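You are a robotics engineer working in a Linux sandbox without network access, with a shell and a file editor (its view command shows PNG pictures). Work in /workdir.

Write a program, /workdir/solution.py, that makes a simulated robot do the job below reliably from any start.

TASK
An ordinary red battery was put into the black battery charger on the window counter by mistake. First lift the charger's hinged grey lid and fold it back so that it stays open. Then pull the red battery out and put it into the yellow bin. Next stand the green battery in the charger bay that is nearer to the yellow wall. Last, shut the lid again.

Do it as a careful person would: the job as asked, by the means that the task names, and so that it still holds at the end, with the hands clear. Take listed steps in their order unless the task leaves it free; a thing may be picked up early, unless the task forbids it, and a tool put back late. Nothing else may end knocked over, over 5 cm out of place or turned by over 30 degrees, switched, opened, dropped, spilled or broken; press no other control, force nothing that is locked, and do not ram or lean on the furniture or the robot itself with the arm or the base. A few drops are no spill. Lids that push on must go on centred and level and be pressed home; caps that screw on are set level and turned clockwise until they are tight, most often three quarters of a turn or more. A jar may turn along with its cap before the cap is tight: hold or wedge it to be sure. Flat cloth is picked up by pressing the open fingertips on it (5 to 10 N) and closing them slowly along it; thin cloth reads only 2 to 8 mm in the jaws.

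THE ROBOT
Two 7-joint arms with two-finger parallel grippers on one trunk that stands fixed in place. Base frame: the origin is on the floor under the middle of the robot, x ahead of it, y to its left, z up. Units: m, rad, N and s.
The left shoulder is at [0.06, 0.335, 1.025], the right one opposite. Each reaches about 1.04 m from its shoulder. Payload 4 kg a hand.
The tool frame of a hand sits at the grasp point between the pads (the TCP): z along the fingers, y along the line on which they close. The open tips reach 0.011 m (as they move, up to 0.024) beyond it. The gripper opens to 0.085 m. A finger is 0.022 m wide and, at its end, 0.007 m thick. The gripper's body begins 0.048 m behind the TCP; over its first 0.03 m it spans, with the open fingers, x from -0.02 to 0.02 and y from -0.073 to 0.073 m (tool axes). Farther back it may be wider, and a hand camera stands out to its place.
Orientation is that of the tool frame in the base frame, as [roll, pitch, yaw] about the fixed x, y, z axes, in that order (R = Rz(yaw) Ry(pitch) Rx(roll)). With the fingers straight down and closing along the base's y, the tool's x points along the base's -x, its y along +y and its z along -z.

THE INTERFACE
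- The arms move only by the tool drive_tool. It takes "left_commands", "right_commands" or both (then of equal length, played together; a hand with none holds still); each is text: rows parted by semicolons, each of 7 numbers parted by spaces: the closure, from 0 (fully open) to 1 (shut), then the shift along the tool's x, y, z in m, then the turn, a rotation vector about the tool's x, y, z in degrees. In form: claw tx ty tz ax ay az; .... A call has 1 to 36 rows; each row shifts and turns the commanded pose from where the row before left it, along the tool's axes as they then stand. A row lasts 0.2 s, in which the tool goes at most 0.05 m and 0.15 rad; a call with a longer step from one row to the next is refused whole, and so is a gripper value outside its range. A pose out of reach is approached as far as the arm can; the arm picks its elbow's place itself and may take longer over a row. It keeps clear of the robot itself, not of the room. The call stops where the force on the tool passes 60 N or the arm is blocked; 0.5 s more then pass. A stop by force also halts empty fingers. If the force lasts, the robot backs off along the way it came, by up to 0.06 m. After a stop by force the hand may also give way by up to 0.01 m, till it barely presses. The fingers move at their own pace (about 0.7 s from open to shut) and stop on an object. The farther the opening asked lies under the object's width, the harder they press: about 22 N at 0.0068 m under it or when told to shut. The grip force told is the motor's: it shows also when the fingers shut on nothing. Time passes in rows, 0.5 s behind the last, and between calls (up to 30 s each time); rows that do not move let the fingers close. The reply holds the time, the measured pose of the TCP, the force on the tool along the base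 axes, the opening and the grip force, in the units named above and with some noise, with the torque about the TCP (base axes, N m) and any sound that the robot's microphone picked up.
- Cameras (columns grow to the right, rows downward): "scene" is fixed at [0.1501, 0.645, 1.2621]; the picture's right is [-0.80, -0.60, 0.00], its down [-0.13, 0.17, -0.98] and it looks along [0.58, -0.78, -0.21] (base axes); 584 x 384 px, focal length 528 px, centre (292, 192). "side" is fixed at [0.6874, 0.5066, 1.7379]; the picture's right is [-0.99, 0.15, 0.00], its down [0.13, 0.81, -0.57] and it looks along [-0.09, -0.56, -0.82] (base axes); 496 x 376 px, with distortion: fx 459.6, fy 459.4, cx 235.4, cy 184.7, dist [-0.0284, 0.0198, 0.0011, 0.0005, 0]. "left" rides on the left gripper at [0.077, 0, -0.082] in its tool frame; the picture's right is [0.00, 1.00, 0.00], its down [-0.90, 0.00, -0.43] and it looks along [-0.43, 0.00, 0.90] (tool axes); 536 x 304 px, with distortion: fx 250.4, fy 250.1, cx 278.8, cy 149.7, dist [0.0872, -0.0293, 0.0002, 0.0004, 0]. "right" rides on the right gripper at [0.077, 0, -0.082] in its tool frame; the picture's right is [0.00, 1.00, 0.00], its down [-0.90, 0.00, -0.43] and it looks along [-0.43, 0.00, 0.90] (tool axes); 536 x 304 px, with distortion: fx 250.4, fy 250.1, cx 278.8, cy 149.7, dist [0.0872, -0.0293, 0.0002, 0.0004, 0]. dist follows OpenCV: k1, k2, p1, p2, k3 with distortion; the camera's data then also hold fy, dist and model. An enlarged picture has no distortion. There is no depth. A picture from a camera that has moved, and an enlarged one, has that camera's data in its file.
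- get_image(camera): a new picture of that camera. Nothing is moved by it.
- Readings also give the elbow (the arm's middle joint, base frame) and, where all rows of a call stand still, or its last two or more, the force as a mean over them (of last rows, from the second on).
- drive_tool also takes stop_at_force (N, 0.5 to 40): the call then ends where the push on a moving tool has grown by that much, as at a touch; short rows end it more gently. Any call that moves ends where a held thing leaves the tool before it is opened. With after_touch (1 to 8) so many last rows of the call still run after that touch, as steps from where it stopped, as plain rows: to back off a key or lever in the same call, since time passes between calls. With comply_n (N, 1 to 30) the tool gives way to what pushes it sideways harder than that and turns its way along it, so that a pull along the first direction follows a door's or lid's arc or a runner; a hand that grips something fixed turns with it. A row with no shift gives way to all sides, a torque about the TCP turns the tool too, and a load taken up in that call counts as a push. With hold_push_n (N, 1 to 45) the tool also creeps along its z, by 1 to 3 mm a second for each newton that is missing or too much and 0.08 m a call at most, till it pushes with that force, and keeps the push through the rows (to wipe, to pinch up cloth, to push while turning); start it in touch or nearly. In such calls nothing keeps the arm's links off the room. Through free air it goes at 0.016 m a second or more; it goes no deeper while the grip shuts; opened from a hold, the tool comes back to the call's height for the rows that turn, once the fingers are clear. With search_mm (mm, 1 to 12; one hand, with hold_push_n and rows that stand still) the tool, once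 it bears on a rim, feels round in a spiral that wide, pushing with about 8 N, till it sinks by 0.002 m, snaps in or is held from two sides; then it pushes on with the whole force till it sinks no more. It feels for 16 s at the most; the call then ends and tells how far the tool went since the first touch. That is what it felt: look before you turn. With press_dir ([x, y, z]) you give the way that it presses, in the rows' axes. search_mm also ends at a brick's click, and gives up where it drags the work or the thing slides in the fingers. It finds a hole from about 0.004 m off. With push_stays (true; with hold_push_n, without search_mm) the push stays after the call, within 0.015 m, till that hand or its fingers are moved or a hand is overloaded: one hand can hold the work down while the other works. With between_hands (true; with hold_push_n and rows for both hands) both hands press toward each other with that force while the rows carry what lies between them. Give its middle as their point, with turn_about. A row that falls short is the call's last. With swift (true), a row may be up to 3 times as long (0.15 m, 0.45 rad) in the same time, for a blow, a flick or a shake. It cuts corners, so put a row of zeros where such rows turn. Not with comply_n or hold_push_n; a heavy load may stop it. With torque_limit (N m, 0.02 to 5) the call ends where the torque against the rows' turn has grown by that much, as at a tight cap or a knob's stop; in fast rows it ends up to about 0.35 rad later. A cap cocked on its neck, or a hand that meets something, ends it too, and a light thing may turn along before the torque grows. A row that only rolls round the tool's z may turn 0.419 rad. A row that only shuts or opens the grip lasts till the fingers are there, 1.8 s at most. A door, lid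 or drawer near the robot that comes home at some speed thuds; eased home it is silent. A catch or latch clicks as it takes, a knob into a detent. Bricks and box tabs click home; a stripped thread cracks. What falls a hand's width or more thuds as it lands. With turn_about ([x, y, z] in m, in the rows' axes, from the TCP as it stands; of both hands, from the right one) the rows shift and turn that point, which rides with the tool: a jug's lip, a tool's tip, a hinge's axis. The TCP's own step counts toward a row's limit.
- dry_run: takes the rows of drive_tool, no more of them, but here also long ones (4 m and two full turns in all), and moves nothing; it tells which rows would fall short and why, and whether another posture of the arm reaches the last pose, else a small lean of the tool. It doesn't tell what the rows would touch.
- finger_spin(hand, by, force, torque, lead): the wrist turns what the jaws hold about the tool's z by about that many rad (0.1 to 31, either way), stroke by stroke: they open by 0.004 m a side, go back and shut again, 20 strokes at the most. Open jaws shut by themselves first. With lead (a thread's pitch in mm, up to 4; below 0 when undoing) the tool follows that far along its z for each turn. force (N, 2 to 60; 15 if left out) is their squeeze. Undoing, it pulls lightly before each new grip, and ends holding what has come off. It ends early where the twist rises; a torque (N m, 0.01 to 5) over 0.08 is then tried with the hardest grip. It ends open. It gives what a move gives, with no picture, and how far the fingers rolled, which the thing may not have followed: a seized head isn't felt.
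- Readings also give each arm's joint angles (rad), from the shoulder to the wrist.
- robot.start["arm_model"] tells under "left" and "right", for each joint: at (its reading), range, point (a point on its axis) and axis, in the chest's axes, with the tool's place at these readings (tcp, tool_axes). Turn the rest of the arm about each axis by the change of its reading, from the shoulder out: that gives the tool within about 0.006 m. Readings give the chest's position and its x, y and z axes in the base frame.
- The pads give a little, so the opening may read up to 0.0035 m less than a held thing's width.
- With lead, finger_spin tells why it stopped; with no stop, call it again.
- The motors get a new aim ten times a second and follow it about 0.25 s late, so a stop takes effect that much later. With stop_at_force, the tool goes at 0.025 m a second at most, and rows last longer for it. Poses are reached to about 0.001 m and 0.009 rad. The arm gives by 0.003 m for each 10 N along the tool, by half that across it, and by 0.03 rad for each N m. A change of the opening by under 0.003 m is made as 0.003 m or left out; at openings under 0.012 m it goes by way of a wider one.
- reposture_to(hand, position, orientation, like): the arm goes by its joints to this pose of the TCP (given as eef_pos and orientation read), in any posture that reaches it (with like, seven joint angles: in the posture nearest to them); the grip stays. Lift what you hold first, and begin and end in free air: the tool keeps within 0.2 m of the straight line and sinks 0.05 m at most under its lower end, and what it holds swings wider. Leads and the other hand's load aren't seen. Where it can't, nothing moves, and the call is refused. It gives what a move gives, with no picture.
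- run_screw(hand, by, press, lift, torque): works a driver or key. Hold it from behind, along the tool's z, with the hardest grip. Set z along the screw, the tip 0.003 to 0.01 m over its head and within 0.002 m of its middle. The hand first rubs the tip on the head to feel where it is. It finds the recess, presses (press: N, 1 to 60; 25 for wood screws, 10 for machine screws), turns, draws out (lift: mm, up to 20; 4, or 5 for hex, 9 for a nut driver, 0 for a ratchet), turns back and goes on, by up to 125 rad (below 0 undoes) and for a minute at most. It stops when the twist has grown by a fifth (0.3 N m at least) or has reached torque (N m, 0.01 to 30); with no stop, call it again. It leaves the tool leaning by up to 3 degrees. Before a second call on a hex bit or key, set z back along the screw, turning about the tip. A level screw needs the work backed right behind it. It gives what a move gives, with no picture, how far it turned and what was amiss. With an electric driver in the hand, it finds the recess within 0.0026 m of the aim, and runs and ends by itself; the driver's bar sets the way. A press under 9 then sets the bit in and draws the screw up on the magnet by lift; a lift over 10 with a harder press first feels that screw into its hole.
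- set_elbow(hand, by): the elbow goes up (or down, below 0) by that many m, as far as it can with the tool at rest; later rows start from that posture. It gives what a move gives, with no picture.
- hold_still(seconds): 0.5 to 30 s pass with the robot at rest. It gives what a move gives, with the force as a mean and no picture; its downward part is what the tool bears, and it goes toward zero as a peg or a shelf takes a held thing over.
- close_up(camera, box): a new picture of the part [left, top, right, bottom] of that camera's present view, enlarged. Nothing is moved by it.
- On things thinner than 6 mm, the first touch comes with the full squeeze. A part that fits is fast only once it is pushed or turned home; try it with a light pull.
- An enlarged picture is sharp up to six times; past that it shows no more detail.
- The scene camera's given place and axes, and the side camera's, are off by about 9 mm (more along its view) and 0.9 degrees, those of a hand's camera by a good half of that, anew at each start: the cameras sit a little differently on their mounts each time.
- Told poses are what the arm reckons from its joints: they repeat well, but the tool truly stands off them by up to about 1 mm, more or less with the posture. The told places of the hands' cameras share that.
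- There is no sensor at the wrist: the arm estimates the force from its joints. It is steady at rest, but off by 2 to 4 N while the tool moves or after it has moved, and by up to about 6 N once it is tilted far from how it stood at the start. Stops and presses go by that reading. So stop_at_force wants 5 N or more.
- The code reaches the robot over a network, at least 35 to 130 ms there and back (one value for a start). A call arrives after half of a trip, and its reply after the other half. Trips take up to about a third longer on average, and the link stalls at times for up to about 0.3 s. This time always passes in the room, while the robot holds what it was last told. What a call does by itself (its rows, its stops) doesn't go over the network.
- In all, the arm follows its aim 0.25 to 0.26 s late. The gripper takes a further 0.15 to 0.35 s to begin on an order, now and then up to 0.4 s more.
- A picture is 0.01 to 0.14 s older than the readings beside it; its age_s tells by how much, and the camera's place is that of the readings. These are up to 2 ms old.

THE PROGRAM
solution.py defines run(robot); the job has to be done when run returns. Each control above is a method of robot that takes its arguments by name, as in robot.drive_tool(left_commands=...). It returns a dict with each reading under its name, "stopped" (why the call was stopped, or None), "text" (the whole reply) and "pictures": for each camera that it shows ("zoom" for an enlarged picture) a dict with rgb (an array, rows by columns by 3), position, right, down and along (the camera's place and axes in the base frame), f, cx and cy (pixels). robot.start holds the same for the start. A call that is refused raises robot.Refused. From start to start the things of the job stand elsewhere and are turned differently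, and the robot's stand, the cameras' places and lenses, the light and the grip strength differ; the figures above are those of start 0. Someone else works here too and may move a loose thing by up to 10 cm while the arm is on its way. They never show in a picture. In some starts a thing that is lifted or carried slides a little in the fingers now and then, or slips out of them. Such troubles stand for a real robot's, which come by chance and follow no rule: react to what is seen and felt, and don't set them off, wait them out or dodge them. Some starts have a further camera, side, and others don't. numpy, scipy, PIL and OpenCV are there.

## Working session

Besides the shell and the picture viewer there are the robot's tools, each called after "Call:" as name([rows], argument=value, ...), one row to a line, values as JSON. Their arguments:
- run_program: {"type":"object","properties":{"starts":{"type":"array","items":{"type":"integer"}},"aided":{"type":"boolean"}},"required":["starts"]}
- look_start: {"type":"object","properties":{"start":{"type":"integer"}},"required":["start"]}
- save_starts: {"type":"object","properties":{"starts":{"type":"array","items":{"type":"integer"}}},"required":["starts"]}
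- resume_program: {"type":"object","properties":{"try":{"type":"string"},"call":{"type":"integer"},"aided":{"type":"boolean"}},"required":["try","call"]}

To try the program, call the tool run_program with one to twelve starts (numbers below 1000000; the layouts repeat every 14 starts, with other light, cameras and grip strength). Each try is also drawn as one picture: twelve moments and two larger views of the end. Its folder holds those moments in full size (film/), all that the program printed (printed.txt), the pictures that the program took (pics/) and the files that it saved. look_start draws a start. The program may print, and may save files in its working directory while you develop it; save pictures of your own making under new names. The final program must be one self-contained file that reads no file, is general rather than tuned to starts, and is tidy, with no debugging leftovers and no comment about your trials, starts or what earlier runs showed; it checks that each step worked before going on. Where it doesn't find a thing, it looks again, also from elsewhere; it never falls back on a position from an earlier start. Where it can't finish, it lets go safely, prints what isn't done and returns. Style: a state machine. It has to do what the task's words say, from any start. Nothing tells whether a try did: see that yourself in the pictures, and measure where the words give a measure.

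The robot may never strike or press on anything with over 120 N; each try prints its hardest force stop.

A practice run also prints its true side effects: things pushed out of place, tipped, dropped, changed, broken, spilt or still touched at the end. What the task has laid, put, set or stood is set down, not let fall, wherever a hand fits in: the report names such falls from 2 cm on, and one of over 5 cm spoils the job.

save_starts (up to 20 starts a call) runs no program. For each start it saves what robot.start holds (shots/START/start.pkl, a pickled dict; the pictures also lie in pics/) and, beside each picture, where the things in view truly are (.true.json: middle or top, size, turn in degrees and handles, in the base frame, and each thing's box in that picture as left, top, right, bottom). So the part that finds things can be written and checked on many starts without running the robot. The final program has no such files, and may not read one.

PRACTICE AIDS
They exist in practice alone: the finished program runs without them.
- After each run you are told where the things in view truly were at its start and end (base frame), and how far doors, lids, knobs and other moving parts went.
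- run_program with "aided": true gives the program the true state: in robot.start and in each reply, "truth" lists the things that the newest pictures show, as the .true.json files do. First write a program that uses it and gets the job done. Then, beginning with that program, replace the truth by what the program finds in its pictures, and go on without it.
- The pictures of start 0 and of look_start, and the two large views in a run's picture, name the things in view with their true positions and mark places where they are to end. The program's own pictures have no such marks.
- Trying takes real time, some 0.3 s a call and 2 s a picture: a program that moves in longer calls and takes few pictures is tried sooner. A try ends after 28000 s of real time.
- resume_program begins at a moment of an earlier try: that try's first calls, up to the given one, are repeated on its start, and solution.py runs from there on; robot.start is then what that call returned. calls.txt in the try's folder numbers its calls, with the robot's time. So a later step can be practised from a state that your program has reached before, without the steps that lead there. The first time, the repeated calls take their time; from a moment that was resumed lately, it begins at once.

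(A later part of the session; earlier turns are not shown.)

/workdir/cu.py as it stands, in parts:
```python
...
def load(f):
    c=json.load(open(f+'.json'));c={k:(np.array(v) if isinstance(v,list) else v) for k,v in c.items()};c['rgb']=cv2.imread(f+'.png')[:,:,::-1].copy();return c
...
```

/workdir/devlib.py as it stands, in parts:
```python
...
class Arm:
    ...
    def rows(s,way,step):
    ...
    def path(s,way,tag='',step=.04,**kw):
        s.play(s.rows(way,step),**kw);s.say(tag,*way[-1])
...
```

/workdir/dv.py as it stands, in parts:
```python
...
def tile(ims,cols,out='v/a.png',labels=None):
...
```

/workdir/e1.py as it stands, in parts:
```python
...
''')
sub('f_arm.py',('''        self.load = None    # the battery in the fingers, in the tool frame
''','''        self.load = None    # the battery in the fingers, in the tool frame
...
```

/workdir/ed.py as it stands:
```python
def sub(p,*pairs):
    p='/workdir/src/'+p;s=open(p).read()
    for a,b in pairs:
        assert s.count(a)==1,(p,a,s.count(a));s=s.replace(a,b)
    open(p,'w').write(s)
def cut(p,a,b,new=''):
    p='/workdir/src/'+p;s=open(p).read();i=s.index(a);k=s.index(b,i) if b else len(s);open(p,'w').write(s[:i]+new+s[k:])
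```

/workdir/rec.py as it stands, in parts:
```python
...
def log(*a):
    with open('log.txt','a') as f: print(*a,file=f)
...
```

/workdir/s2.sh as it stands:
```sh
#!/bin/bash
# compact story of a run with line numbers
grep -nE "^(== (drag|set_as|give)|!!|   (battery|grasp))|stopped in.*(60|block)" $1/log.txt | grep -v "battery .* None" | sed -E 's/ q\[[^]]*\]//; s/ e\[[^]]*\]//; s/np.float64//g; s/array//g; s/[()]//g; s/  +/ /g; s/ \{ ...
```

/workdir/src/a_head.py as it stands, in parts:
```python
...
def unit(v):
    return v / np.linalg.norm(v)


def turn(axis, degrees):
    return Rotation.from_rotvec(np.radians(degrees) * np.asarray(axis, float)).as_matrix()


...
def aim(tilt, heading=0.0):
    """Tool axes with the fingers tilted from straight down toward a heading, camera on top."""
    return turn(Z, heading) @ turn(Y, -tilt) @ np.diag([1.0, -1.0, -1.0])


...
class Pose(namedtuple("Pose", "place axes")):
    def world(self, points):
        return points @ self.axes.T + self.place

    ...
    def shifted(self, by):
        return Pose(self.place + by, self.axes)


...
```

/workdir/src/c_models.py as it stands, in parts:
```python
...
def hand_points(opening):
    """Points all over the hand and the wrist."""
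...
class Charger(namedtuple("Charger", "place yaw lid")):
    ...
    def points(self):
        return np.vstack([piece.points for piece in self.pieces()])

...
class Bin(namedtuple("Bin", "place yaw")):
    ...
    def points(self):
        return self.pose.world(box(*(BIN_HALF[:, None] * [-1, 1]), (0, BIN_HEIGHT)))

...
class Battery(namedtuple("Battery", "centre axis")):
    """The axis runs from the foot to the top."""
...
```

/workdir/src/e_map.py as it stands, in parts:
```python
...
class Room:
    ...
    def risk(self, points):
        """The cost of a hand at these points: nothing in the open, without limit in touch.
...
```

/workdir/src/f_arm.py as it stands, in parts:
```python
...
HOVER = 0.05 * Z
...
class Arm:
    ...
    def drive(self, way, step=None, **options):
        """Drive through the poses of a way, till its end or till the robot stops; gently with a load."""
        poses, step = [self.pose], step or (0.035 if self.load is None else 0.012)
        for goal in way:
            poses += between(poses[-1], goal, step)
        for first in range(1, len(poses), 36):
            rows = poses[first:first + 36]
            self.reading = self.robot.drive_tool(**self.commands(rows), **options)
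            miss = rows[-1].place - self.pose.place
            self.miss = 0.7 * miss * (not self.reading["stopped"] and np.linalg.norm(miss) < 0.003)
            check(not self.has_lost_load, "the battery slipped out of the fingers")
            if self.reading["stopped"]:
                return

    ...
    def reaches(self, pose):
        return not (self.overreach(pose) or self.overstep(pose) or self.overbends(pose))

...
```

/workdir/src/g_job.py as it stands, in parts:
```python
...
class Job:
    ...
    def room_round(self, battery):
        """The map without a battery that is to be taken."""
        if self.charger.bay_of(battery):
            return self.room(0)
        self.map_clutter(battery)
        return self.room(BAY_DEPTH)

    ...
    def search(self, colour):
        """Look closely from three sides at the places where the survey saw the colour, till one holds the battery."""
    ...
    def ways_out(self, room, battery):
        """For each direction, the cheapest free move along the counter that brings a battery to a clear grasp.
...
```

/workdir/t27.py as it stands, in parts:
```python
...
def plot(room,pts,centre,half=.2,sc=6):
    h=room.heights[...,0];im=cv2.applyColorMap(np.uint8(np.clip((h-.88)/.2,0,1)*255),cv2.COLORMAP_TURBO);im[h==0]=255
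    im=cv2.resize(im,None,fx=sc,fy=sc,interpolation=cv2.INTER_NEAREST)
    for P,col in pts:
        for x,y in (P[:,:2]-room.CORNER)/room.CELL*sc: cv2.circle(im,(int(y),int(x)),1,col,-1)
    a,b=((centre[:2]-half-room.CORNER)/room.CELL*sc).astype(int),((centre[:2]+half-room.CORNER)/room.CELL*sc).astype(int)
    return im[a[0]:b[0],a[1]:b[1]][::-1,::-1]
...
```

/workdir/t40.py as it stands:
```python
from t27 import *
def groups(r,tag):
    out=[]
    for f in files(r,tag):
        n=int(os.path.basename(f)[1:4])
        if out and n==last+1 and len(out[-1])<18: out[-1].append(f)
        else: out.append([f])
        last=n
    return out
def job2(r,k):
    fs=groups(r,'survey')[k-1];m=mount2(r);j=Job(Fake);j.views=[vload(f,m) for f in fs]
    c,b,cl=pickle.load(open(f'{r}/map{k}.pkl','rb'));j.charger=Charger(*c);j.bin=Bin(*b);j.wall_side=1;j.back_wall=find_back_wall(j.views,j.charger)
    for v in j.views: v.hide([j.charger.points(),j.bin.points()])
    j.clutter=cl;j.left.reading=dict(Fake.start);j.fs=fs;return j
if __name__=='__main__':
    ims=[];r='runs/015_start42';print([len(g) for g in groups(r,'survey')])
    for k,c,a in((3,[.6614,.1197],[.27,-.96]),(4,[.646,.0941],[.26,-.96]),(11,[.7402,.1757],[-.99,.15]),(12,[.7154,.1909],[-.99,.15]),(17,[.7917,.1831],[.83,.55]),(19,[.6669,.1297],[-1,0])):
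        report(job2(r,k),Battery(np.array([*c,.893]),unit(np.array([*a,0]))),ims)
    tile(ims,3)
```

Call:
run_program(starts=[112,119,122,123,127,130,132,134,135,138], aided=true)

```text
start 112: the program ran to its end; ended at 189 s after 143 calls; force stops 0; side effects: none; picture: runs/020_start112/film.png
truly, at the start (base frame, m): battery charger lid middle [0.903, 0.12, 0.973], turned to -0.0 degrees (shut 0.0, open 100.0); battery middle [0.888, 0.15, 0.94], turned 0.0 degrees; parts bin middle [0.627, -0.043, 0.925], turned -163.0 degrees; rechargeable battery middle [0.829, 0.221, 0.905], turned -85.0 degrees; battery charger first bay top [0.888, 0.15, 0.915], turned -90.0 degrees; light bulb middle [0.668, 0.26, 0.945], turned -90.0 degrees
truly, at the end (base frame, m): battery charger lid middle [0.903, 0.12, 0.973], turned to -0.0 degrees (shut 0.0, open 100.0); parts bin middle [0.627, -0.043, 0.925], turned -163.0 degrees; rechargeable battery middle [0.886, 0.15, 0.94], turned -50.0 degrees; battery charger first bay top [0.888, 0.15, 0.915], turned -90.0 degrees; light bulb middle [0.668, 0.35, 0.945], turned -90.0 degrees; light bulb middle [0.668, 0.26, 0.945], turned -90.0 degrees; light bulb middle [0.668, 0.44, 0.945], turned -90.0 degrees; hard disk middle [0.648, -0.4, 0.965], turned -90.0 degrees; bulb rack middle [0.668, 0.35, 0.897], turned -90.0 degrees; disk stand middle [0.648, -0.4, 0.911], turned -90.0 degrees
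truly, parts that move: battery charger lid turns from 0 (shut) to 100 (open) degrees: -0 at the start, -0 to 98.7 on the way, -0 at the end; camera head turns from -90 (shut) to 90 (open) degrees: -0 at the start, -0 to -0 on the way, -0 at the end; bulb tester test switch turns from -28 (shut) to 28 (open) degrees: -28 at the start, -28 to -28 on the way, -28 at the end; window counter first drawer slides from 0 (shut) to 335 (open) mm: 0 at the start, 0 to 0 on the way, 0 at the end; window counter second drawer slides from 0 (shut) to 335 (open) mm: 0 at the start, 0 to 0 on the way, 0 at the end; camera recorder left key slides from 0 (shut) to 3 (open) mm: -0 at the start, -0 to -0 on the way, -0 at the end
Done: the red battery is in the bin, the green one in the charger, and the lid is shut.

start 119: the program ran to its end; ended at 191 s after 143 calls; force stops 0; side effects: none; picture: runs/020_start119/film.png
truly, at the start (base frame, m): battery charger lid middle [0.853, 0.17, 0.973], turned to -0.0 degrees (shut 0.0, open 100.0); battery middle [0.838, 0.2, 0.94], turned 0.0 degrees; parts bin middle [0.591, -0.081, 0.925], turned 178.0 degrees; rechargeable battery middle [0.796, 0.295, 0.905], turned -69.0 degrees; battery charger first bay top [0.838, 0.2, 0.915], turned -90.0 degrees; hard disk middle [0.598, -0.35, 0.965], turned -90.0 degrees; light bulb middle [0.618, 0.31, 0.945], turned -90.0 degrees
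truly, at the end (base frame, m): battery charger lid middle [0.853, 0.17, 0.973], turned to -0.0 degrees (shut 0.0, open 100.0); parts bin middle [0.591, -0.081, 0.925], turned 178.0 degrees; rechargeable battery middle [0.838, 0.201, 0.94], turned -99.0 degrees; battery charger first bay top [0.838, 0.2, 0.915], turned -90.0 degrees; light bulb middle [0.618, 0.31, 0.945], turned -90.0 degrees; light bulb middle [0.618, 0.4, 0.945], turned -90.0 degrees; light bulb middle [0.618, 0.49, 0.945], turned -90.0 degrees; hard disk middle [0.598, -0.35, 0.965], turned -90.0 degrees; bulb rack middle [0.618, 0.4, 0.897], turned -90.0 degrees; disk stand middle [0.598, -0.35, 0.911], turned -90.0 degrees
truly, parts that move: battery charger lid turns from 0 (shut) to 100 (open) degrees: -0 at the start, -0 to 98.7 on the way, -0 at the end; bulb tester test switch turns from -28 (shut) to 28 (open) degrees: -28 at the start, -28 to -28 on the way, -28 at the end; camera head turns from -90 (shut) to 90 (open) degrees: -0 at the start, -0 to -0 on the way, -0 at the end; camera recorder left key slides from 0 (shut) to 3 (open) mm: -0 at the start, -0 to -0 on the way, -0 at the end; camera recorder right key slides from 0 (shut) to 3 (open) mm: -0 at the start, -0 to -0 on the way, -0 at the end; window counter first drawer slides from 0 (shut) to 335 (open) mm: 0 at the start, 0 to 0 on the way, 0 at the end; window counter second drawer slides from 0 (shut) to 335 (open) mm: 0 at the start, 0 to 0 on the way, 0 at the end; camera recorder record key slides from 0 (shut) to 3 (open) mm: -0 at the start, -0 to -0 on the way, -0 at the end
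Done: the red battery is in the bin, the green one in the charger, and the lid is shut.

start 122: the program ran to its end; ended at 307 s after 228 calls; force stops 0; side effects: none; picture: runs/020_start122/film.png
truly, at the start (base frame, m): battery charger lid middle [0.903, 0.07, 0.973], turned to -0.0 degrees (shut 0.0, open 100.0); battery middle [0.888, 0.1, 0.94], turned 0.0 degrees; parts bin middle [0.611, -0.112, 0.925], turned -172.0 degrees; rechargeable battery middle [0.736, 0.224, 0.905], turned 34.0 degrees; battery charger first bay top [0.888, 0.1, 0.915], turned -90.0 degrees; light bulb middle [0.668, 0.21, 0.945], turned -90.0 degrees
truly, at the end (base frame, m): battery charger lid middle [0.903, 0.07, 0.973], turned to -0.0 degrees (shut 0.0, open 100.0); battery middle [0.6, -0.116, 0.909], turned 38.0 degrees; parts bin middle [0.611, -0.112, 0.925], turned -172.0 degrees; rechargeable battery middle [0.888, 0.1, 0.94], turned -6.0 degrees; battery charger first bay top [0.888, 0.1, 0.915], turned -90.0 degrees; light bulb middle [0.668, 0.3, 0.945], turned -90.0 degrees; light bulb middle [0.668, 0.39, 0.945], turned -90.0 degrees; light bulb middle [0.668, 0.21, 0.945], turned -90.0 degrees; hard disk middle [0.648, -0.45, 0.965], turned -90.0 degrees; bulb rack middle [0.668, 0.3, 0.897], turned -90.0 degrees; disk stand middle [0.648, -0.45, 0.911], turned -90.0 degrees
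truly, parts that move: battery charger lid turns from 0 (shut) to 100 (open) degrees: -0 at the start, -0 to 99.2 on the way, -0 at the end; bulb tester test switch turns from -28 (shut) to 28 (open) degrees: -28 at the start, -28 to -28 on the way, -28 at the end; window counter first drawer slides from 0 (shut) to 335 (open) mm: 0 at the start, 0 to 0 on the way, 0 at the end; camera head turns from -90 (shut) to 90 (open) degrees: -0 at the start, -0 to -0 on the way, -0 at the end; window counter second drawer slides from 0 (shut) to 335 (open) mm: 0 at the start, 0 to 0 on the way, 0 at the end; camera recorder left key slides from 0 (shut) to 3 (open) mm: -0 at the start, -0 to -0 on the way, -0 at the end; camera recorder right key slides from 0 (shut) to 3 (open) mm: -0 at the start, -0 to -0 on the way, -0 at the end
Done: the red battery is in the bin, the green one in the charger, and the lid is shut.

start 123: the program ran to its end; ended at 290 s after 222 calls; force stops 0; side effects: none; picture: runs/020_start123/film.png
truly, at the start (base frame, m): battery charger lid middle [0.853, 0.12, 0.973], turned to -0.0 degrees (shut 0.0, open 100.0); battery middle [0.838, 0.15, 0.94], turned 0.0 degrees; parts bin middle [0.588, -0.179, 0.925], turned -172.0 degrees; rechargeable battery middle [0.772, 0.27, 0.905], turned 37.0 degrees; battery charger first bay top [0.838, 0.15, 0.915], turned -90.0 degrees; light bulb middle [0.618, 0.26, 0.945], turned -90.0 degrees; light bulb middle [0.618, 0.35, 0.945], turned -90.0 degrees; light bulb middle [0.618, 0.44, 0.945], turned -90.0 degrees; bulb rack middle [0.618, 0.35, 0.897], turned -90.0 degrees
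truly, at the end (base frame, m): battery charger lid middle [0.853, 0.12, 0.973], turned to -0.0 degrees (shut 0.0, open 100.0); battery middle [0.576, -0.179, 0.909], turned 9.0 degrees; parts bin middle [0.588, -0.179, 0.925], turned -172.0 degrees; rechargeable battery middle [0.837, 0.151, 0.94], turned -19.0 degrees; battery charger first bay top [0.838, 0.15, 0.915], turned -90.0 degrees; light bulb middle [0.618, 0.35, 0.945], turned -90.0 degrees; light bulb middle [0.618, 0.26, 0.945], turned -90.0 degrees; light bulb middle [0.618, 0.44, 0.945], turned -90.0 degrees; hard disk middle [0.598, -0.4, 0.965], turned -90.0 degrees; bulb rack middle [0.618, 0.35, 0.897], turned -90.0 degrees; disk stand middle [0.598, -0.4, 0.911], turned -90.0 degrees
truly, parts that move: battery charger lid turns from 0 (shut) to 100 (open) degrees: -0 at the start, -0 to 99.5 on the way, -0 at the end; bulb tester test switch turns from -28 (shut) to 28 (open) degrees: -28 at the start, -28 to -28 on the way, -28 at the end; camera head turns from -90 (shut) to 90 (open) degrees: -0 at the start, -0 to -0 on the way, -0 at the end; camera recorder left key slides from 0 (shut) to 3 (open) mm: -0 at the start, -0 to -0 on the way, -0 at the end; window counter first drawer slides from 0 (shut) to 335 (open) mm: 0 at the start, 0 to 0 on the way, 0 at the end; window counter second drawer slides from 0 (shut) to 335 (open) mm: 0 at the start, 0 to 0 on the way, 0 at the end; camera recorder right key slides from 0 (shut) to 3 (open) mm: -0 at the start, -0 to -0 on the way, -0 at the end; camera recorder record key slides from 0 (shut) to 3 (open) mm: -0 at the start, -0 to -0 on the way, -0 at the end
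TAKE_GREEN: the battery is not where it was
Done: the red battery is in the bin, the green one in the charger, and the lid is shut.

start 127: the program ran to its end; ended at 200 s after 145 calls; force stops 0; side effects: none; picture: runs/020_start127/film.png
truly, at the start (base frame, m): battery charger lid middle [0.853, 0.17, 0.973], turned to -0.0 degrees (shut 0.0, open 100.0); battery middle [0.838, 0.2, 0.94], turned 0.0 degrees; parts bin middle [0.579, -0.016, 0.925], turned 106.0 degrees; rechargeable battery middle [0.682, 0.182, 0.905], turned -98.0 degrees; battery charger first bay top [0.838, 0.2, 0.915], turned -90.0 degrees; light bulb middle [0.618, 0.31, 0.945], turned -90.0 degrees; light bulb middle [0.618, 0.4, 0.945], turned -90.0 degrees; light bulb middle [0.618, 0.49, 0.945], turned -90.0 degrees; bulb rack middle [0.618, 0.4, 0.897], turned -90.0 degrees
truly, at the end (base frame, m): battery charger lid middle [0.853, 0.17, 0.973], turned to -0.0 degrees (shut 0.0, open 100.0); parts bin middle [0.579, -0.016, 0.925], turned 106.0 degrees; rechargeable battery middle [0.838, 0.201, 0.94], turned -109.0 degrees; battery charger first bay top [0.838, 0.2, 0.915], turned -90.0 degrees; light bulb middle [0.618, 0.31, 0.945], turned -90.0 degrees; light bulb middle [0.618, 0.4, 0.945], turned -90.0 degrees; hard disk middle [0.598, -0.35, 0.965], turned -90.0 degrees; bulb rack middle [0.618, 0.4, 0.897], turned -90.0 degrees; disk stand middle [0.598, -0.35, 0.911], turned -90.0 degrees
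truly, parts that move: battery charger lid turns from 0 (shut) to 100 (open) degrees: -0 at the start, -0 to 98.8 on the way, -0 at the end; bulb tester test switch turns from -28 (shut) to 28 (open) degrees: -28 at the start, -28 to -28 on the way, -28 at the end; camera head turns from -90 (shut) to 90 (open) degrees: -0 at the start, -0 to -0 on the way, -0 at the end; camera recorder left key slides from 0 (shut) to 3 (open) mm: -0 at the start, -0 to -0 on the way, -0 at the end; camera recorder right key slides from 0 (shut) to 3 (open) mm: -0 at the start, -0 to -0 on the way, -0 at the end; window counter first drawer slides from 0 (shut) to 335 (open) mm: 0 at the start, 0 to 0 on the way, 0 at the end; window counter second drawer slides from 0 (shut) to 335 (open) mm: 0 at the start, 0 to 0 on the way, 0 at the end
Done: the red battery is in the bin, the green one in the charger, and the lid is shut.

start 130: the program ran to its end; ended at 1152 s after 984 calls; force stops 0; side effects: none; picture: runs/020_start130/film.png
truly, at the start (base frame, m): battery charger lid middle [0.853, 0.12, 0.973], turned to -0.0 degrees (shut 0.0, open 100.0); battery middle [0.838, 0.15, 0.94], turned 0.0 degrees; parts bin middle [0.584, -0.139, 0.925], turned 9.0 degrees; rechargeable battery middle [0.649, 0.126, 0.905], turned 46.0 degrees; battery charger first bay top [0.838, 0.15, 0.915], turned -90.0 degrees; light bulb middle [0.618, 0.26, 0.945], turned -90.0 degrees; light bulb middle [0.618, 0.35, 0.945], turned -90.0 degrees; hard disk middle [0.598, -0.4, 0.965], turned -90.0 degrees
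truly, at the end (base frame, m): battery charger lid middle [0.907, 0.12, 1.027], turned to 99.4 degrees (shut 0.0, open 100.0); battery middle [0.988, 0.185, 0.893], turned 163.0 degrees; parts bin middle [0.584, -0.139, 0.925], turned 9.0 degrees; rechargeable battery middle [0.649, 0.126, 0.905], turned 46.0 degrees; battery charger first bay top [0.838, 0.15, 0.915], turned -90.0 degrees; light bulb middle [0.618, 0.35, 0.945], turned -90.0 degrees; light bulb middle [0.618, 0.26, 0.945], turned -90.0 degrees; light bulb middle [0.618, 0.44, 0.945], turned -90.0 degrees; hard disk middle [0.598, -0.4, 0.965], turned -90.0 degrees; bulb rack middle [0.618, 0.35, 0.897], turned -90.0 degrees; disk stand middle [0.598, -0.4, 0.911], turned -90.0 degrees; cable pack middle [0.418, 0.734, 1.343], turned 0.0 degrees
truly, parts that move: battery charger lid turns from 0 (shut) to 100 (open) degrees: -0 at the start, -0 to 99.4 on the way, 99.4 at the end; bulb tester test switch turns from -28 (shut) to 28 (open) degrees: -28 at the start, -28 to -28 on the way, -28 at the end; camera head turns from -90 (shut) to 90 (open) degrees: -0 at the start, -0 to -0 on the way, -0 at the end; camera recorder left key slides from 0 (shut) to 3 (open) mm: -0 at the start, -0 to -0 on the way, -0 at the end; window counter first drawer slides from 0 (shut) to 335 (open) mm: 0 at the start, 0 to 0 on the way, 0 at the end; window counter second drawer slides from 0 (shut) to 335 (open) mm: 0 at the start, 0 to 0 on the way, 0 at the end; camera recorder right key slides from 0 (shut) to 3 (open) mm: -0 at the start, -0 to -0 on the way, -0 at the end; camera recorder record key slides from 0 (shut) to 3 (open) mm: -0 at the start, -0 to -0 on the way, -0 at the end
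BIN_RED: the battery slipped out of the fingers
DRAG_OUT: there is no safe place for the left hand
DRAG_OUT: there is no safe place for the left hand
DRAG_OUT: there is no safe place for the left hand
DRAG_OUT: there is no safe place for the left hand
DRAG_OUT: there is no safe place for the left hand
DRAG_OUT: there is no safe place for the left hand
DRAG_OUT: there is no safe place for the left hand
DRAG_OUT: there is no safe place for the left hand
DRAG_OUT: there is no safe place for the left hand
DRAG_OUT: there is no safe place for the left hand
DRAG_OUT: there is no safe place for the left hand
Not done: put the red battery into the bin; stand the green battery in its bay; shut the lid.

start 132: the program ran to its end; ended at 185 s after 143 calls; force stops 0; side effects: none; picture: runs/020_start132/film.png
truly, at the start (base frame, m): battery charger lid middle [0.853, 0.07, 0.973], turned to -0.0 degrees (shut 0.0, open 100.0); battery middle [0.838, 0.1, 0.94], turned 0.0 degrees; parts bin middle [0.574, -0.067, 0.925], turned -85.0 degrees; rechargeable battery middle [0.739, 0.07, 0.905], turned -133.0 degrees; battery charger first bay top [0.838, 0.1, 0.915], turned -90.0 degrees; light bulb middle [0.618, 0.21, 0.945], turned -90.0 degrees; light bulb middle [0.618, 0.3, 0.945], turned -90.0 degrees; light bulb middle [0.618, 0.39, 0.945], turned -90.0 degrees; bulb rack middle [0.618, 0.3, 0.897], turned -90.0 degrees
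truly, at the end (base frame, m): battery charger lid middle [0.853, 0.07, 0.973], turned to -0.0 degrees (shut 0.0, open 100.0); parts bin middle [0.574, -0.067, 0.925], turned -85.0 degrees; rechargeable battery middle [0.838, 0.1, 0.94], turned -114.0 degrees; battery charger first bay top [0.838, 0.1, 0.915], turned -90.0 degrees; light bulb middle [0.618, 0.3, 0.945], turned -90.0 degrees; light bulb middle [0.618, 0.39, 0.945], turned -90.0 degrees; light bulb middle [0.618, 0.21, 0.945], turned -90.0 degrees; hard disk middle [0.598, -0.45, 0.965], turned -90.0 degrees; bulb rack middle [0.618, 0.3, 0.897], turned -90.0 degrees; disk stand middle [0.598, -0.45, 0.911], turned -90.0 degrees
truly, parts that move: battery charger lid turns from 0 (shut) to 100 (open) degrees: -0 at the start, -0 to 98.6 on the way, -0 at the end; bulb tester test switch turns from -28 (shut) to 28 (open) degrees: -28 at the start, -28 to -28 on the way, -28 at the end; camera head turns from -90 (shut) to 90 (open) degrees: -0 at the start, -0 to -0 on the way, -0 at the end; window counter first drawer slides from 0 (shut) to 335 (open) mm: 0 at the start, 0 to 0 on the way, 0 at the end; window counter second drawer slides from 0 (shut) to 335 (open) mm: 0 at the start, 0 to 0 on the way, 0 at the end
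Done: the red battery is in the bin, the green one in the charger, and the lid is shut.

start 134: the program ran to its end; ended at 197 s after 143 calls; force stops 0; side effects: none; picture: runs/020_start134/film.png
truly, at the start (base frame, m): battery charger lid middle [0.853, 0.07, 0.973], turned to -0.0 degrees (shut 0.0, open 100.0); battery middle [0.838, 0.1, 0.94], turned 0.0 degrees; parts bin middle [0.562, -0.138, 0.925], turned -9.0 degrees; rechargeable battery middle [0.603, 0.113, 0.905], turned -83.0 degrees; battery charger first bay top [0.838, 0.1, 0.915], turned -90.0 degrees; light bulb middle [0.618, 0.21, 0.945], turned -90.0 degrees; light bulb middle [0.618, 0.3, 0.945], turned -90.0 degrees; light bulb middle [0.618, 0.39, 0.945], turned -90.0 degrees; bulb rack middle [0.618, 0.3, 0.897], turned -90.0 degrees
truly, at the end (base frame, m): battery charger lid middle [0.853, 0.07, 0.973], turned to -0.0 degrees (shut 0.0, open 100.0); battery middle [0.583, -0.139, 0.897], turned 80.0 degrees; parts bin middle [0.562, -0.138, 0.925], turned -9.0 degrees; rechargeable battery middle [0.838, 0.1, 0.94], turned -107.0 degrees; battery charger first bay top [0.838, 0.1, 0.915], turned -90.0 degrees; light bulb middle [0.618, 0.3, 0.945], turned -90.0 degrees; light bulb middle [0.618, 0.39, 0.945], turned -90.0 degrees; light bulb middle [0.618, 0.21, 0.945], turned -90.0 degrees; hard disk middle [0.598, -0.45, 0.965], turned -90.0 degrees; bulb rack middle [0.618, 0.3, 0.897], turned -90.0 degrees; disk stand middle [0.598, -0.45, 0.911], turned -90.0 degrees; cable pack middle [0.573, 0.695, 1.343], turned 0.0 degrees
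truly, parts that move: battery charger lid turns from 0 (shut) to 100 (open) degrees: -0 at the start, -0 to 99.1 on the way, -0 at the end; bulb tester test switch turns from -28 (shut) to 28 (open) degrees: -28 at the start, -28 to -28 on the way, -28 at the end; camera head turns from -90 (shut) to 90 (open) degrees: -0 at the start, -0 to -0 on the way, -0 at the end; window counter first drawer slides from 0 (shut) to 335 (open) mm: 0 at the start, 0 to 0 on the way, 0 at the end; window counter second drawer slides from 0 (shut) to 335 (open) mm: 0 at the start, 0 to 0 on the way, 0 at the end; camera recorder left key slides from 0 (shut) to 3 (open) mm: -0 at the start, -0 to -0 on the way, -0 at the end; camera recorder right key slides from 0 (shut) to 3 (open) mm: -0 at the start, -0 to -0 on the way, -0 at the end
Done: the red battery is in the bin, the green one in the charger, and the lid is shut.

start 135: the program ran to its end; ended at 269 s after 200 calls; force stops 0; side effects: none; picture: runs/020_start135/film.png
truly, at the start (base frame, m): battery charger lid middle [0.853, 0.12, 0.973], turned to -0.0 degrees (shut 0.0, open 100.0); battery middle [0.838, 0.15, 0.94], turned 0.0 degrees; parts bin middle [0.578, -0.082, 0.925], turned 81.0 degrees; rechargeable battery middle [0.748, 0.154, 0.905], turned 130.0 degrees; battery charger first bay top [0.838, 0.15, 0.915], turned -90.0 degrees; light bulb middle [0.618, 0.26, 0.945], turned -90.0 degrees; light bulb middle [0.618, 0.35, 0.945], turned -90.0 degrees; light bulb middle [0.618, 0.44, 0.945], turned -90.0 degrees; bulb rack middle [0.618, 0.35, 0.897], turned -90.0 degrees; hard disk middle [0.598, -0.4, 0.965], turned -90.0 degrees
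truly, at the end (base frame, m): battery charger lid middle [0.853, 0.12, 0.973], turned to -0.0 degrees (shut 0.0, open 100.0); battery middle [0.572, -0.092, 0.897], turned -4.0 degrees; parts bin middle [0.578, -0.082, 0.925], turned 81.0 degrees; rechargeable battery middle [0.839, 0.151, 0.94], turned 120.0 degrees; battery charger first bay top [0.838, 0.15, 0.915], turned -90.0 degrees; light bulb middle [0.618, 0.35, 0.945], turned -90.0 degrees; light bulb middle [0.618, 0.26, 0.945], turned -90.0 degrees; light bulb middle [0.618, 0.44, 0.945], turned -90.0 degrees; hard disk middle [0.598, -0.4, 0.965], turned -90.0 degrees; bulb rack middle [0.618, 0.35, 0.897], turned -90.0 degrees; disk stand middle [0.598, -0.4, 0.911], turned -90.0 degrees
truly, parts that move: battery charger lid turns from 0 (shut) to 100 (open) degrees: -0 at the start, -0 to 98.9 on the way, -0 at the end; bulb tester test switch turns from -28 (shut) to 28 (open) degrees: -28 at the start, -28 to -28 on the way, -28 at the end; camera head turns from -90 (shut) to 90 (open) degrees: -0 at the start, -0 to -0 on the way, -0 at the end; camera recorder left key slides from 0 (shut) to 3 (open) mm: -0 at the start, -0 to -0 on the way, -0 at the end; window counter first drawer slides from 0 (shut) to 335 (open) mm: 0 at the start, 0 to 0 on the way, 0 at the end; window counter second drawer slides from 0 (shut) to 335 (open) mm: 0 at the start, 0 to 0 on the way, 0 at the end; camera recorder right key slides from 0 (shut) to 3 (open) mm: -0 at the start, -0 to -0 on the way, -0 at the end
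STAND_GREEN: the left hand did not get where it was sent
Done: the red battery is in the bin, the green one in the charger, and the lid is shut.

start 138: the program ran to its end; ended at 280 s after 223 calls; force stops 0; side effects: none; picture: runs/020_start138/film.png
truly, at the start (base frame, m): battery charger lid middle [0.853, 0.07, 0.973], turned to -0.0 degrees (shut 0.0, open 100.0); battery middle [0.838, 0.1, 0.94], turned 0.0 degrees; parts bin middle [0.57, -0.168, 0.925], turned -5.0 degrees; rechargeable battery middle [0.793, -0.046, 0.905], turned 104.0 degrees; battery charger first bay top [0.838, 0.1, 0.915], turned -90.0 degrees; light bulb middle [0.618, 0.21, 0.945], turned -90.0 degrees; light bulb middle [0.618, 0.3, 0.945], turned -90.0 degrees; light bulb middle [0.618, 0.39, 0.945], turned -90.0 degrees; bulb rack middle [0.618, 0.3, 0.897], turned -90.0 degrees; hard disk middle [0.598, -0.45, 0.965], turned -90.0 degrees
truly, at the end (base frame, m): battery charger lid middle [0.853, 0.07, 0.973], turned to -0.0 degrees (shut 0.0, open 100.0); battery middle [0.561, -0.164, 0.909], turned 23.0 degrees; parts bin middle [0.57, -0.168, 0.925], turned -5.0 degrees; rechargeable battery middle [0.838, 0.099, 0.94], turned 153.0 degrees; battery charger first bay top [0.838, 0.1, 0.915], turned -90.0 degrees; light bulb middle [0.618, 0.3, 0.945], turned -90.0 degrees; light bulb middle [0.618, 0.21, 0.945], turned -90.0 degrees; hard disk middle [0.598, -0.45, 0.965], turned -90.0 degrees; bulb rack middle [0.618, 0.3, 0.897], turned -90.0 degrees; disk stand middle [0.598, -0.45, 0.911], turned -90.0 degrees
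truly, parts that move: battery charger lid turns from 0 (shut) to 100 (open) degrees: -0 at the start, -0 to 99 on the way, -0 at the end; bulb tester test switch turns from -28 (shut) to 28 (open) degrees: -28 at the start, -28 to -28 on the way, -28 at the end; camera head turns from -90 (shut) to 90 (open) degrees: -0 at the start, -0 to -0 on the way, -0 at the end; window counter first drawer slides from 0 (shut) to 335 (open) mm: 0 at the start, 0 to 0 on the way, 0 at the end; window counter second drawer slides from 0 (shut) to 335 (open) mm: 0 at the start, 0 to 0 on the way, 0 at the end; camera recorder left key slides from 0 (shut) to 3 (open) mm: -0 at the start, -0 to -0 on the way, -0 at the end; camera recorder right key slides from 0 (shut) to 3 (open) mm: -0 at the start, -0 to -0 on the way, -0 at the end
TAKE_GREEN: the battery is not where it was
Done: the red battery is in the bin, the green one in the charger, and the lid is shut.
```

```bash
cd /workdir && n=$(grep -n "== take_red" runs/020_start130/log.txt | head -1 | cut -d: -f1); sed -n "$n,+34p" runs/020_start130/log.txt | grep -v "err \|dry\|sup " | sed -E 's/ q\[[^]]*\]//; s/ e\[[^]]*\]//' | cut -c1-260; N=8 ./s2.sh runs/020_start130; echo; n=$(grep -n "!! stand_green" runs/020_start135/log.txt | head -1 | cut -d: -f1); sed -n "$((n-14)),$((n+3))p" runs/020_start135/log.txt | cut -c1-300
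```

```text
== take_red
72.1 takered l [0.6833 0.1225 1.0791] t55 h0 F[0.7, 3.4, -0.4] o0.0 g31.6   
   charger [ 2.   0.9 -0.7] 0.1 lid 98.1 99.3
   battery red (array([0.8379, 0.1502, 0.9393]), array([0., 0., 1.])) (array([-0.1,  0.2, -0.7]), 0)
73.9 takered l [0.6831 0.1225 1.0789] t55 h0 F[0.6, 3.4, -0.4] o0.0381 g0.1   
76.0 takered l [0.8252 0.153  1.0157] t45 h-10 F[-1.3, 2.2, -1.1] o0.0381 g0.2   
77.1 takered l [0.8251 0.153  1.0148] t45 h-10 F[-1.0, 2.5, -1.2] o0.0381 g0.1   
80.2 takered l [0.8244 0.1522 0.9654] t45 h-10 F[-0.7, 2.2, 0.5] o0.0381 g0.0  {'stop_at_force': 6.0} 
81.5 takered l [0.8244 0.1521 0.9654] t45 h-10 F[-0.6, 2.1, 0.4] o0.0255 g42.1   
83.5 takered l [0.8252 0.1527 1.0153] t45 h-10 F[2.3, 3.8, -1.4] o0.0255 g42.2   
   grasp cost [np.float64(0.34), np.float64(0.4), np.float64(0.51)] 78
== bin_red
85.6 binred l [0.8099 0.134  1.0466] t43 h-10 F[1.5, 4.4, 0.5] o0.0 g34.0   ['stopped in row 7 (left hand): the held thing left the tool; the commanded pose is now the measured one']
!! drive the battery slipped out of the fingers
!! bin_red the battery slipped out of the fingers
== recover
86.4 recover r [ 0.3596 -0.3996  1.2205] t18 h93 F[1.2, 0.6, 0.9] o0.0405 g0.0   
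90.6 recover l [0.4594 0.3197 1.2198] t50 h0 F[2.2, 2.6, -1.3] o0.0 g33.5   
87: battery red [0.8379, 0.1502, 0.9393], [0., 0., 1.] [-0.1, 0.2, -0.7], 0
103: grasp cost [0.34, 0.4, 0.51] 78
107:!! drive the battery slipped out of the fingers
205: battery red [0.9881, 0.1864, 0.893 ], [0.28, 0.96, 0. ] [0.1, 1.4, 0. ], 90
206: grasp cost [] 0
207:== drag_out
210:!! drag_out there is no safe place for the left hand
301: battery red [0.9892, 0.1873, 0.893 ], [0.27, 0.96, 0. ] [1.2, 2.3, 0. ], 90

158.0 standgreen l [0.8245 0.1522 0.9977] t45 h-10 F[2.6, 3.2, -1.1] o0.0255 g42.0 q[-0.2  0.9 -0.9  1.2  1.2  0.7 -0.9] e[0.38 0.39 1.3 ]   
      err [0.7 0.3 1. ] [ 0.  -0.  -0.1]
      sup cha1.00
   charger [-1.1 -0.2 -0.9] 0.0 lid 98.9 98.9
      sup bat0.91 bat0.91 bat0.85 bat0.84 bat0.96 bat0.91
   held: foot-bay [ 1.9  0.3 33.9] [-0.7  0.1] hold [-7.5 -0.4 27.5] (array([-0.5,  0.1,  0. ]), 0)
159.6 standgreen l [0.823  0.1524 0.9964] t44 h-10 F[2.2, 2.4, -0.6] o0.0255 g42.0 q[-0.2  0.9 -0.9  1.2  1.2  0.7 -0.8] e[0.38 0.39 1.3 ]   
      err [-0.2  0.6  0.4] [ 0.2  0.  -0. ]
166.2 standgreen l [0.8249 0.1526 0.9647] t45 h-10 F[1.5, 2.8, 4.5] o0.0255 g41.4 q[-0.1  0.9 -0.8  1.3  1.3  0.6 -0.9] e[0.38 0.38 1.29]  {'stop_at_force': 6.0} 
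      err [1.7 0.8 4.2] [ 0.1 -0.2  0.1]
167.9 standgreen l [0.8249 0.1526 0.9646] t45 h-10 F[2.9, 2.3, 0.4] o0.0452 g0.0 q[-0.1  0.9 -0.8  1.3  1.3  0.6 -0.9] e[0.38 0.38 1.29]   
      err [ 0.   0.  -0.1] [0. 0. 0.]
170.2 standgreen l [0.825  0.1518 1.0095] t44 h-10 F[1.5, 1.6, -0.6] o0.0452 g0.1 q[-0.1  0.9 -0.9  1.2  1.2  0.7 -0.8] e[0.37 0.38 1.3 ]   
      err [ 0.1 -0.8 -5.1] [-0.2  0.4 -0. ]
!! stand_green the left hand did not get where it was sent
== recover
   dry 'every row is in reach'
174.6 recover r [ 0.3579 -0.3991  1.2175] t19 h92 F[-0.8, -0.3, -0.7] o0.0403 g0.0 q[-0.1  0.1  0.5  1.3 -0.3  2.   2.2] e[ 0.1  -0.34  1.44]   
```

View /workdir/runs/020_start130/film.png

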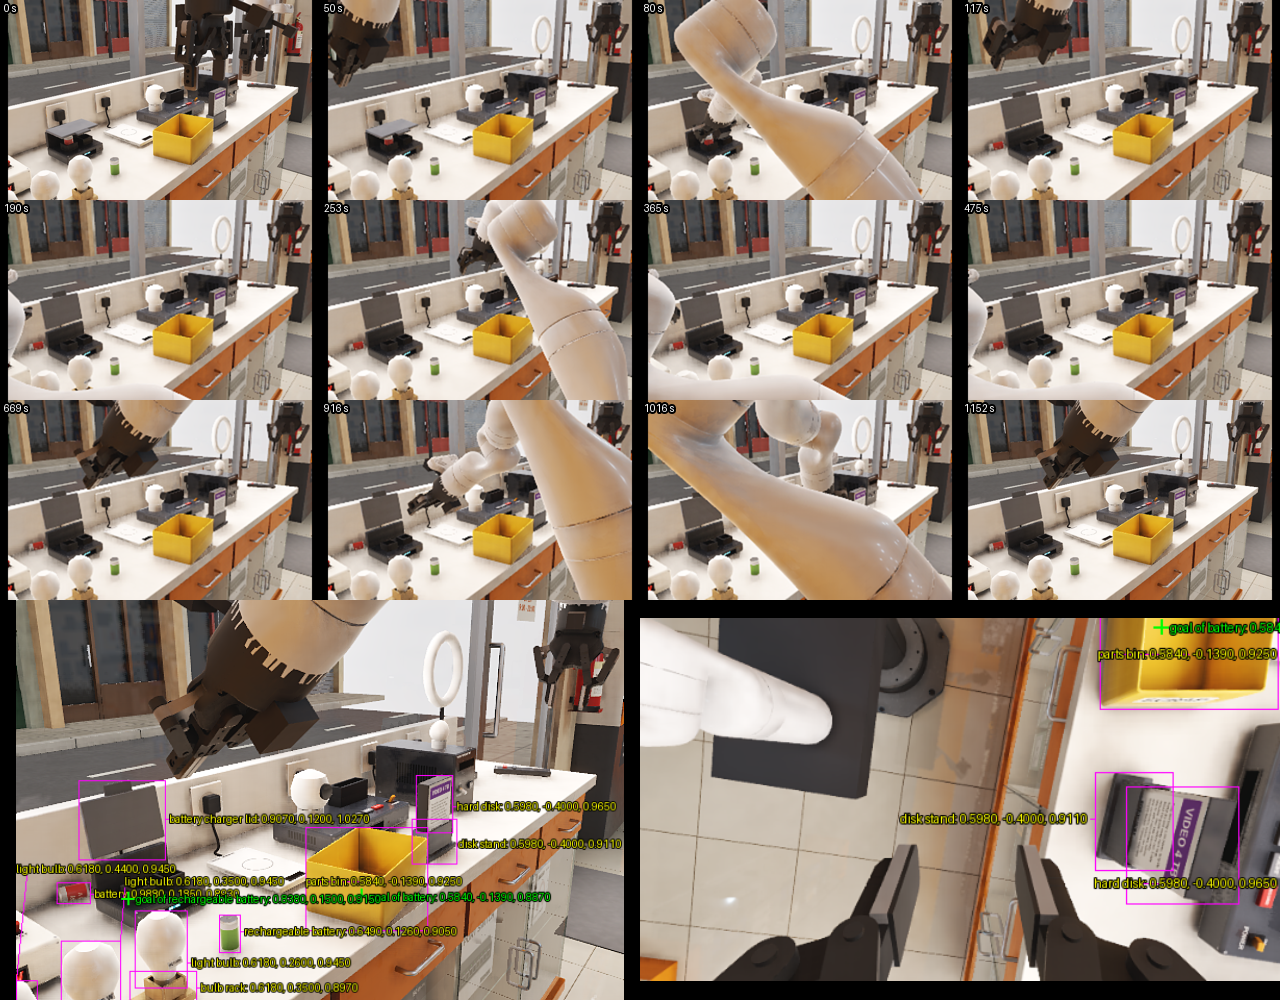

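```bash
cd /workdir && python3 - <<'EOF'
from ed import *
sub('f_arm.py',('np.linalg.norm(miss) < 0.003)','np.linalg.norm(miss) < 0.007)'))
EOF
cat > t63.py <<'EOF'
from t40 import *
r='runs/020_start130';j=job2(r,2);j.left.leftmost=.12+.41-.08
b=Battery(np.array([.988,.186,.893]),unit(np.array([.28,.96,0])))
print(j.charger,j.back_wall)
room=j.room_round(b);mv=j.ways_out(room,b);print([(round(c,1),m.round(3)) for c,m in mv])
hand=hand_points(0);top=np.array([*b.centre[:2],b.top]);rows=[]
for tilt,heading,roll in itertools.product(range(5,81,5),range(-90,61,5),range(-180,180,15)):
    axes=aim(tilt,heading)@turn(Z,roll);h=hand@axes[2];low=hand[h<h.min()+.0015].mean(0)
    for along in (0,-.015,.015):
        s=Pose(top+along*b.axis-axes@low,axes)
        if j.left.reaches(s.shifted(HOVER)):
            rk=room.risk(s.world(hand))
            if np.isfinite(rk): rows.append((round(rk,1),tilt,heading,roll,along,s))
rows.sort(key=lambda x:x[0]);print(len(rows));[print(x[:5]) for x in rows[:12]]
print('on grid',[x[:5] for x in rows if x[1] in(5,15,25,40,55) and x[2]%15==0 and x[3]%45==0 and abs(x[3])<=90][:5])
ims=[plot(room,[(b.points(),(0,160,0))]+[(x[5].world(hand),(255,0,255)) for x in rows[:1]],b.centre-[.1,-.05,0],.22)]
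tile(ims,1)
EOF
python3 t63.py | head -40
```

```text
Charger(place=array([0.8509, 0.1215, 0.88  ]), yaw=np.float64(0.2118810943796229), lid=np.float64(98.32102147006363)) 1.0089087562437107
[]
8
(9.6, 65, -40, -15, 0.015)
(13.3, 55, -25, 120, 0.015)
(13.3, 65, -40, -30, 0.015)
(38.2, 55, -30, -60, 0.015)
(38.2, 55, -30, 120, 0.015)
(41.2, 65, -40, 0, 0.015)
(41.5, 65, -35, 15, 0.015)
(44.0, 65, -40, 15, 0.015)
on grid []
```

View /workdir/v/a.png

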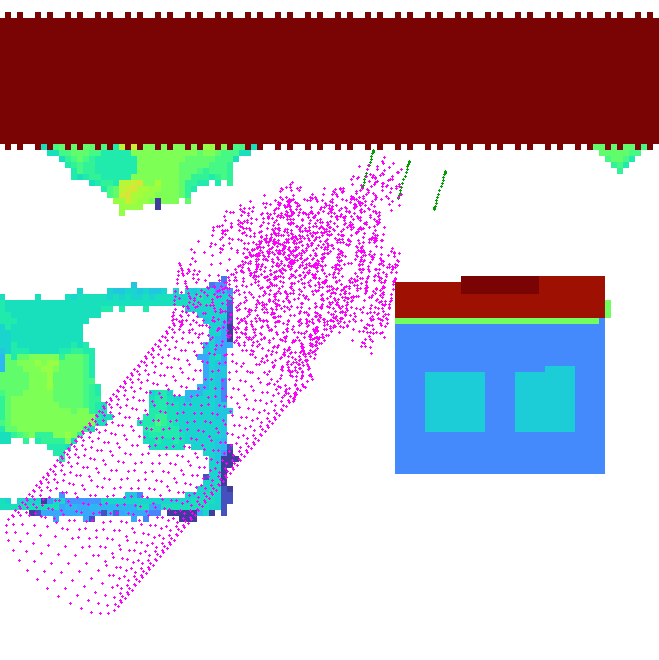

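```bash
cd /workdir && cat t57.py | head -20; cat > t64.py <<'EOF'
import glob,re,pickle,numpy as np,os
for r in sorted(glob.glob('runs/0[12]*')):
    if not os.path.exists(r+'/log.txt'): continue
    L=open(r+'/log.txt').read().split('\n');ks=sorted(glob.glob(r+'/k*.pkl'))
    if not ks: continue
    c=pickle.load(open(ks[-1],'rb'))['all'].get('battery charger',{}).get('centre')
    if c is None: continue
    out=[];holds=sum('grasp cost [np' in l or re.search(r'grasp cost \[\d',l) is not None for l in L)
    for i,l in enumerate(L):
        if 'left the tool' in l:
            p=re.search(r'l \[([^\]]*)\]',l).group(1).split();tag=l.split()[1]
            nx=next((m for m in L[i:] if re.match(r'   battery \w+ \(',m)),None)
            q=nx and [float(x) for x in re.findall(r'-?\d+\.\d*',nx)[:5]]
            out.append(f"{tag} at{np.round(np.array(p,float)-[c[0],c[1],.88],2)} -> {q and np.round(np.array(q[:3])-[c[0],c[1],.88],2)} ax{q and q[3:5]}")
    print(r[5:],holds,*out,sep='\n   ' if out else ' ')
EOF
python3 t64.py | head -90
```

```text
import re,glob,numpy as np
# natural slips: where they happened and where the battery ended
n=0
for r in sorted(glob.glob('runs/009_*')+glob.glob('runs/01[026]_*')+glob.glob('runs/01[89]_*')+glob.glob('runs/02*')):
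    if 'INDUCED' in open(r+'/log.txt').read(): continue
    held=None;pend=None;out=[]
    for l in open(r+'/log.txt'):
        m=re.match(r'([\d.]+) (\w+) l \[([^]]*)\] .* o([-\d.]+) g([-\d.]+)',l)
        if m:
            t,p,o,g=float(m[1]),np.array(m[3].split(),float),float(m[4]),float(m[5])
            if held is None and g>10 and o>.015: held=[t,p,0,p];n+=1
            elif held:
                held[2]+=np.linalg.norm(p-held[3]);v=p-held[3];held[3]=p
                if o<.013: pend=p;out.append(f'{m[2]} +{t-held[0]:.1f}s {held[2]*100:.0f}cm z{p[2]:.2f}');held=None
                elif g<5: held=None
        m=re.match(r'   battery (\w+) \(array\(\[([^]]*)\]\)',l)
        if m and pend is not None:
            c=np.array(m[2].split(','),float);out[-1]+=f' -> {((c-pend)[:2]*100).round()}';pend=None
    if out: print(r[5:],*out,sep=' | ')
print('holds',n)
010_start0 1
010_start21 2
010_start24 2
010_start25
   1
   binred at[-0.26 -0.3   0.08] -> None axNone
012_start25
   2
   takered at[-0.02  0.03  0.12] -> [-0.01  0.03  0.06] ax[0.0, 0.0]
012_start34 2
012_start35
   3
   binred at[-0.2  -0.19  0.18] -> [-0.2  -0.09  0.01] ax[0.12, 0.99]
   standgreen at[-0.07  0.02  0.18] -> [-0.09 -0.01  0.01] ax[0.43, -0.9]
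012_start36 2
012_start37 2
012_start38 2
012_start39
   1
   takered at[-0.02  0.03  0.14] -> [-0.01  0.03  0.06] ax[0.0, 0.0]
   recover at[-0.02  0.03  0.14] -> [-0.01  0.03  0.06] ax[0.0, 0.0]
   binred at[-0.06 -0.02  0.17] -> [0.15 0.15 0.01] ax[0.04, 1.0]
012_start40
   2
   binred at[-0.28 -0.23  0.18] -> [-0.05 -0.12  0.03] ax[0.0, 0.0]
013_start4 1
014_start4 1
015_start42 20
015_start43 10
015_start46 2
015_start52 15
016_start35 2
016_start39 2
016_start56
   1
   takegreen at[-0.08  0.11  0.1 ] -> [-0.03  0.13  0.01] ax[0.99, -0.14]
016_start66
   8
   setaside at[-0.16  0.15  0.16] -> [-0.17  0.21  0.01] ax[-0.17, 0.99]
017_start49 2
017_start70 11
017_start80 3
019_start100 2
019_start103 2
019_start84 2
019_start91 2
019_start94 3
019_start95 2
020_start112 2
020_start119 2
020_start122 3
020_start123 2
020_start127 2
020_start130
   1
   binred at[-0.04  0.01  0.17] -> [0.14 0.07 0.01] ax[0.28, 0.96]
020_start132 2
020_start134 2
020_start135 2
020_start138 2
```

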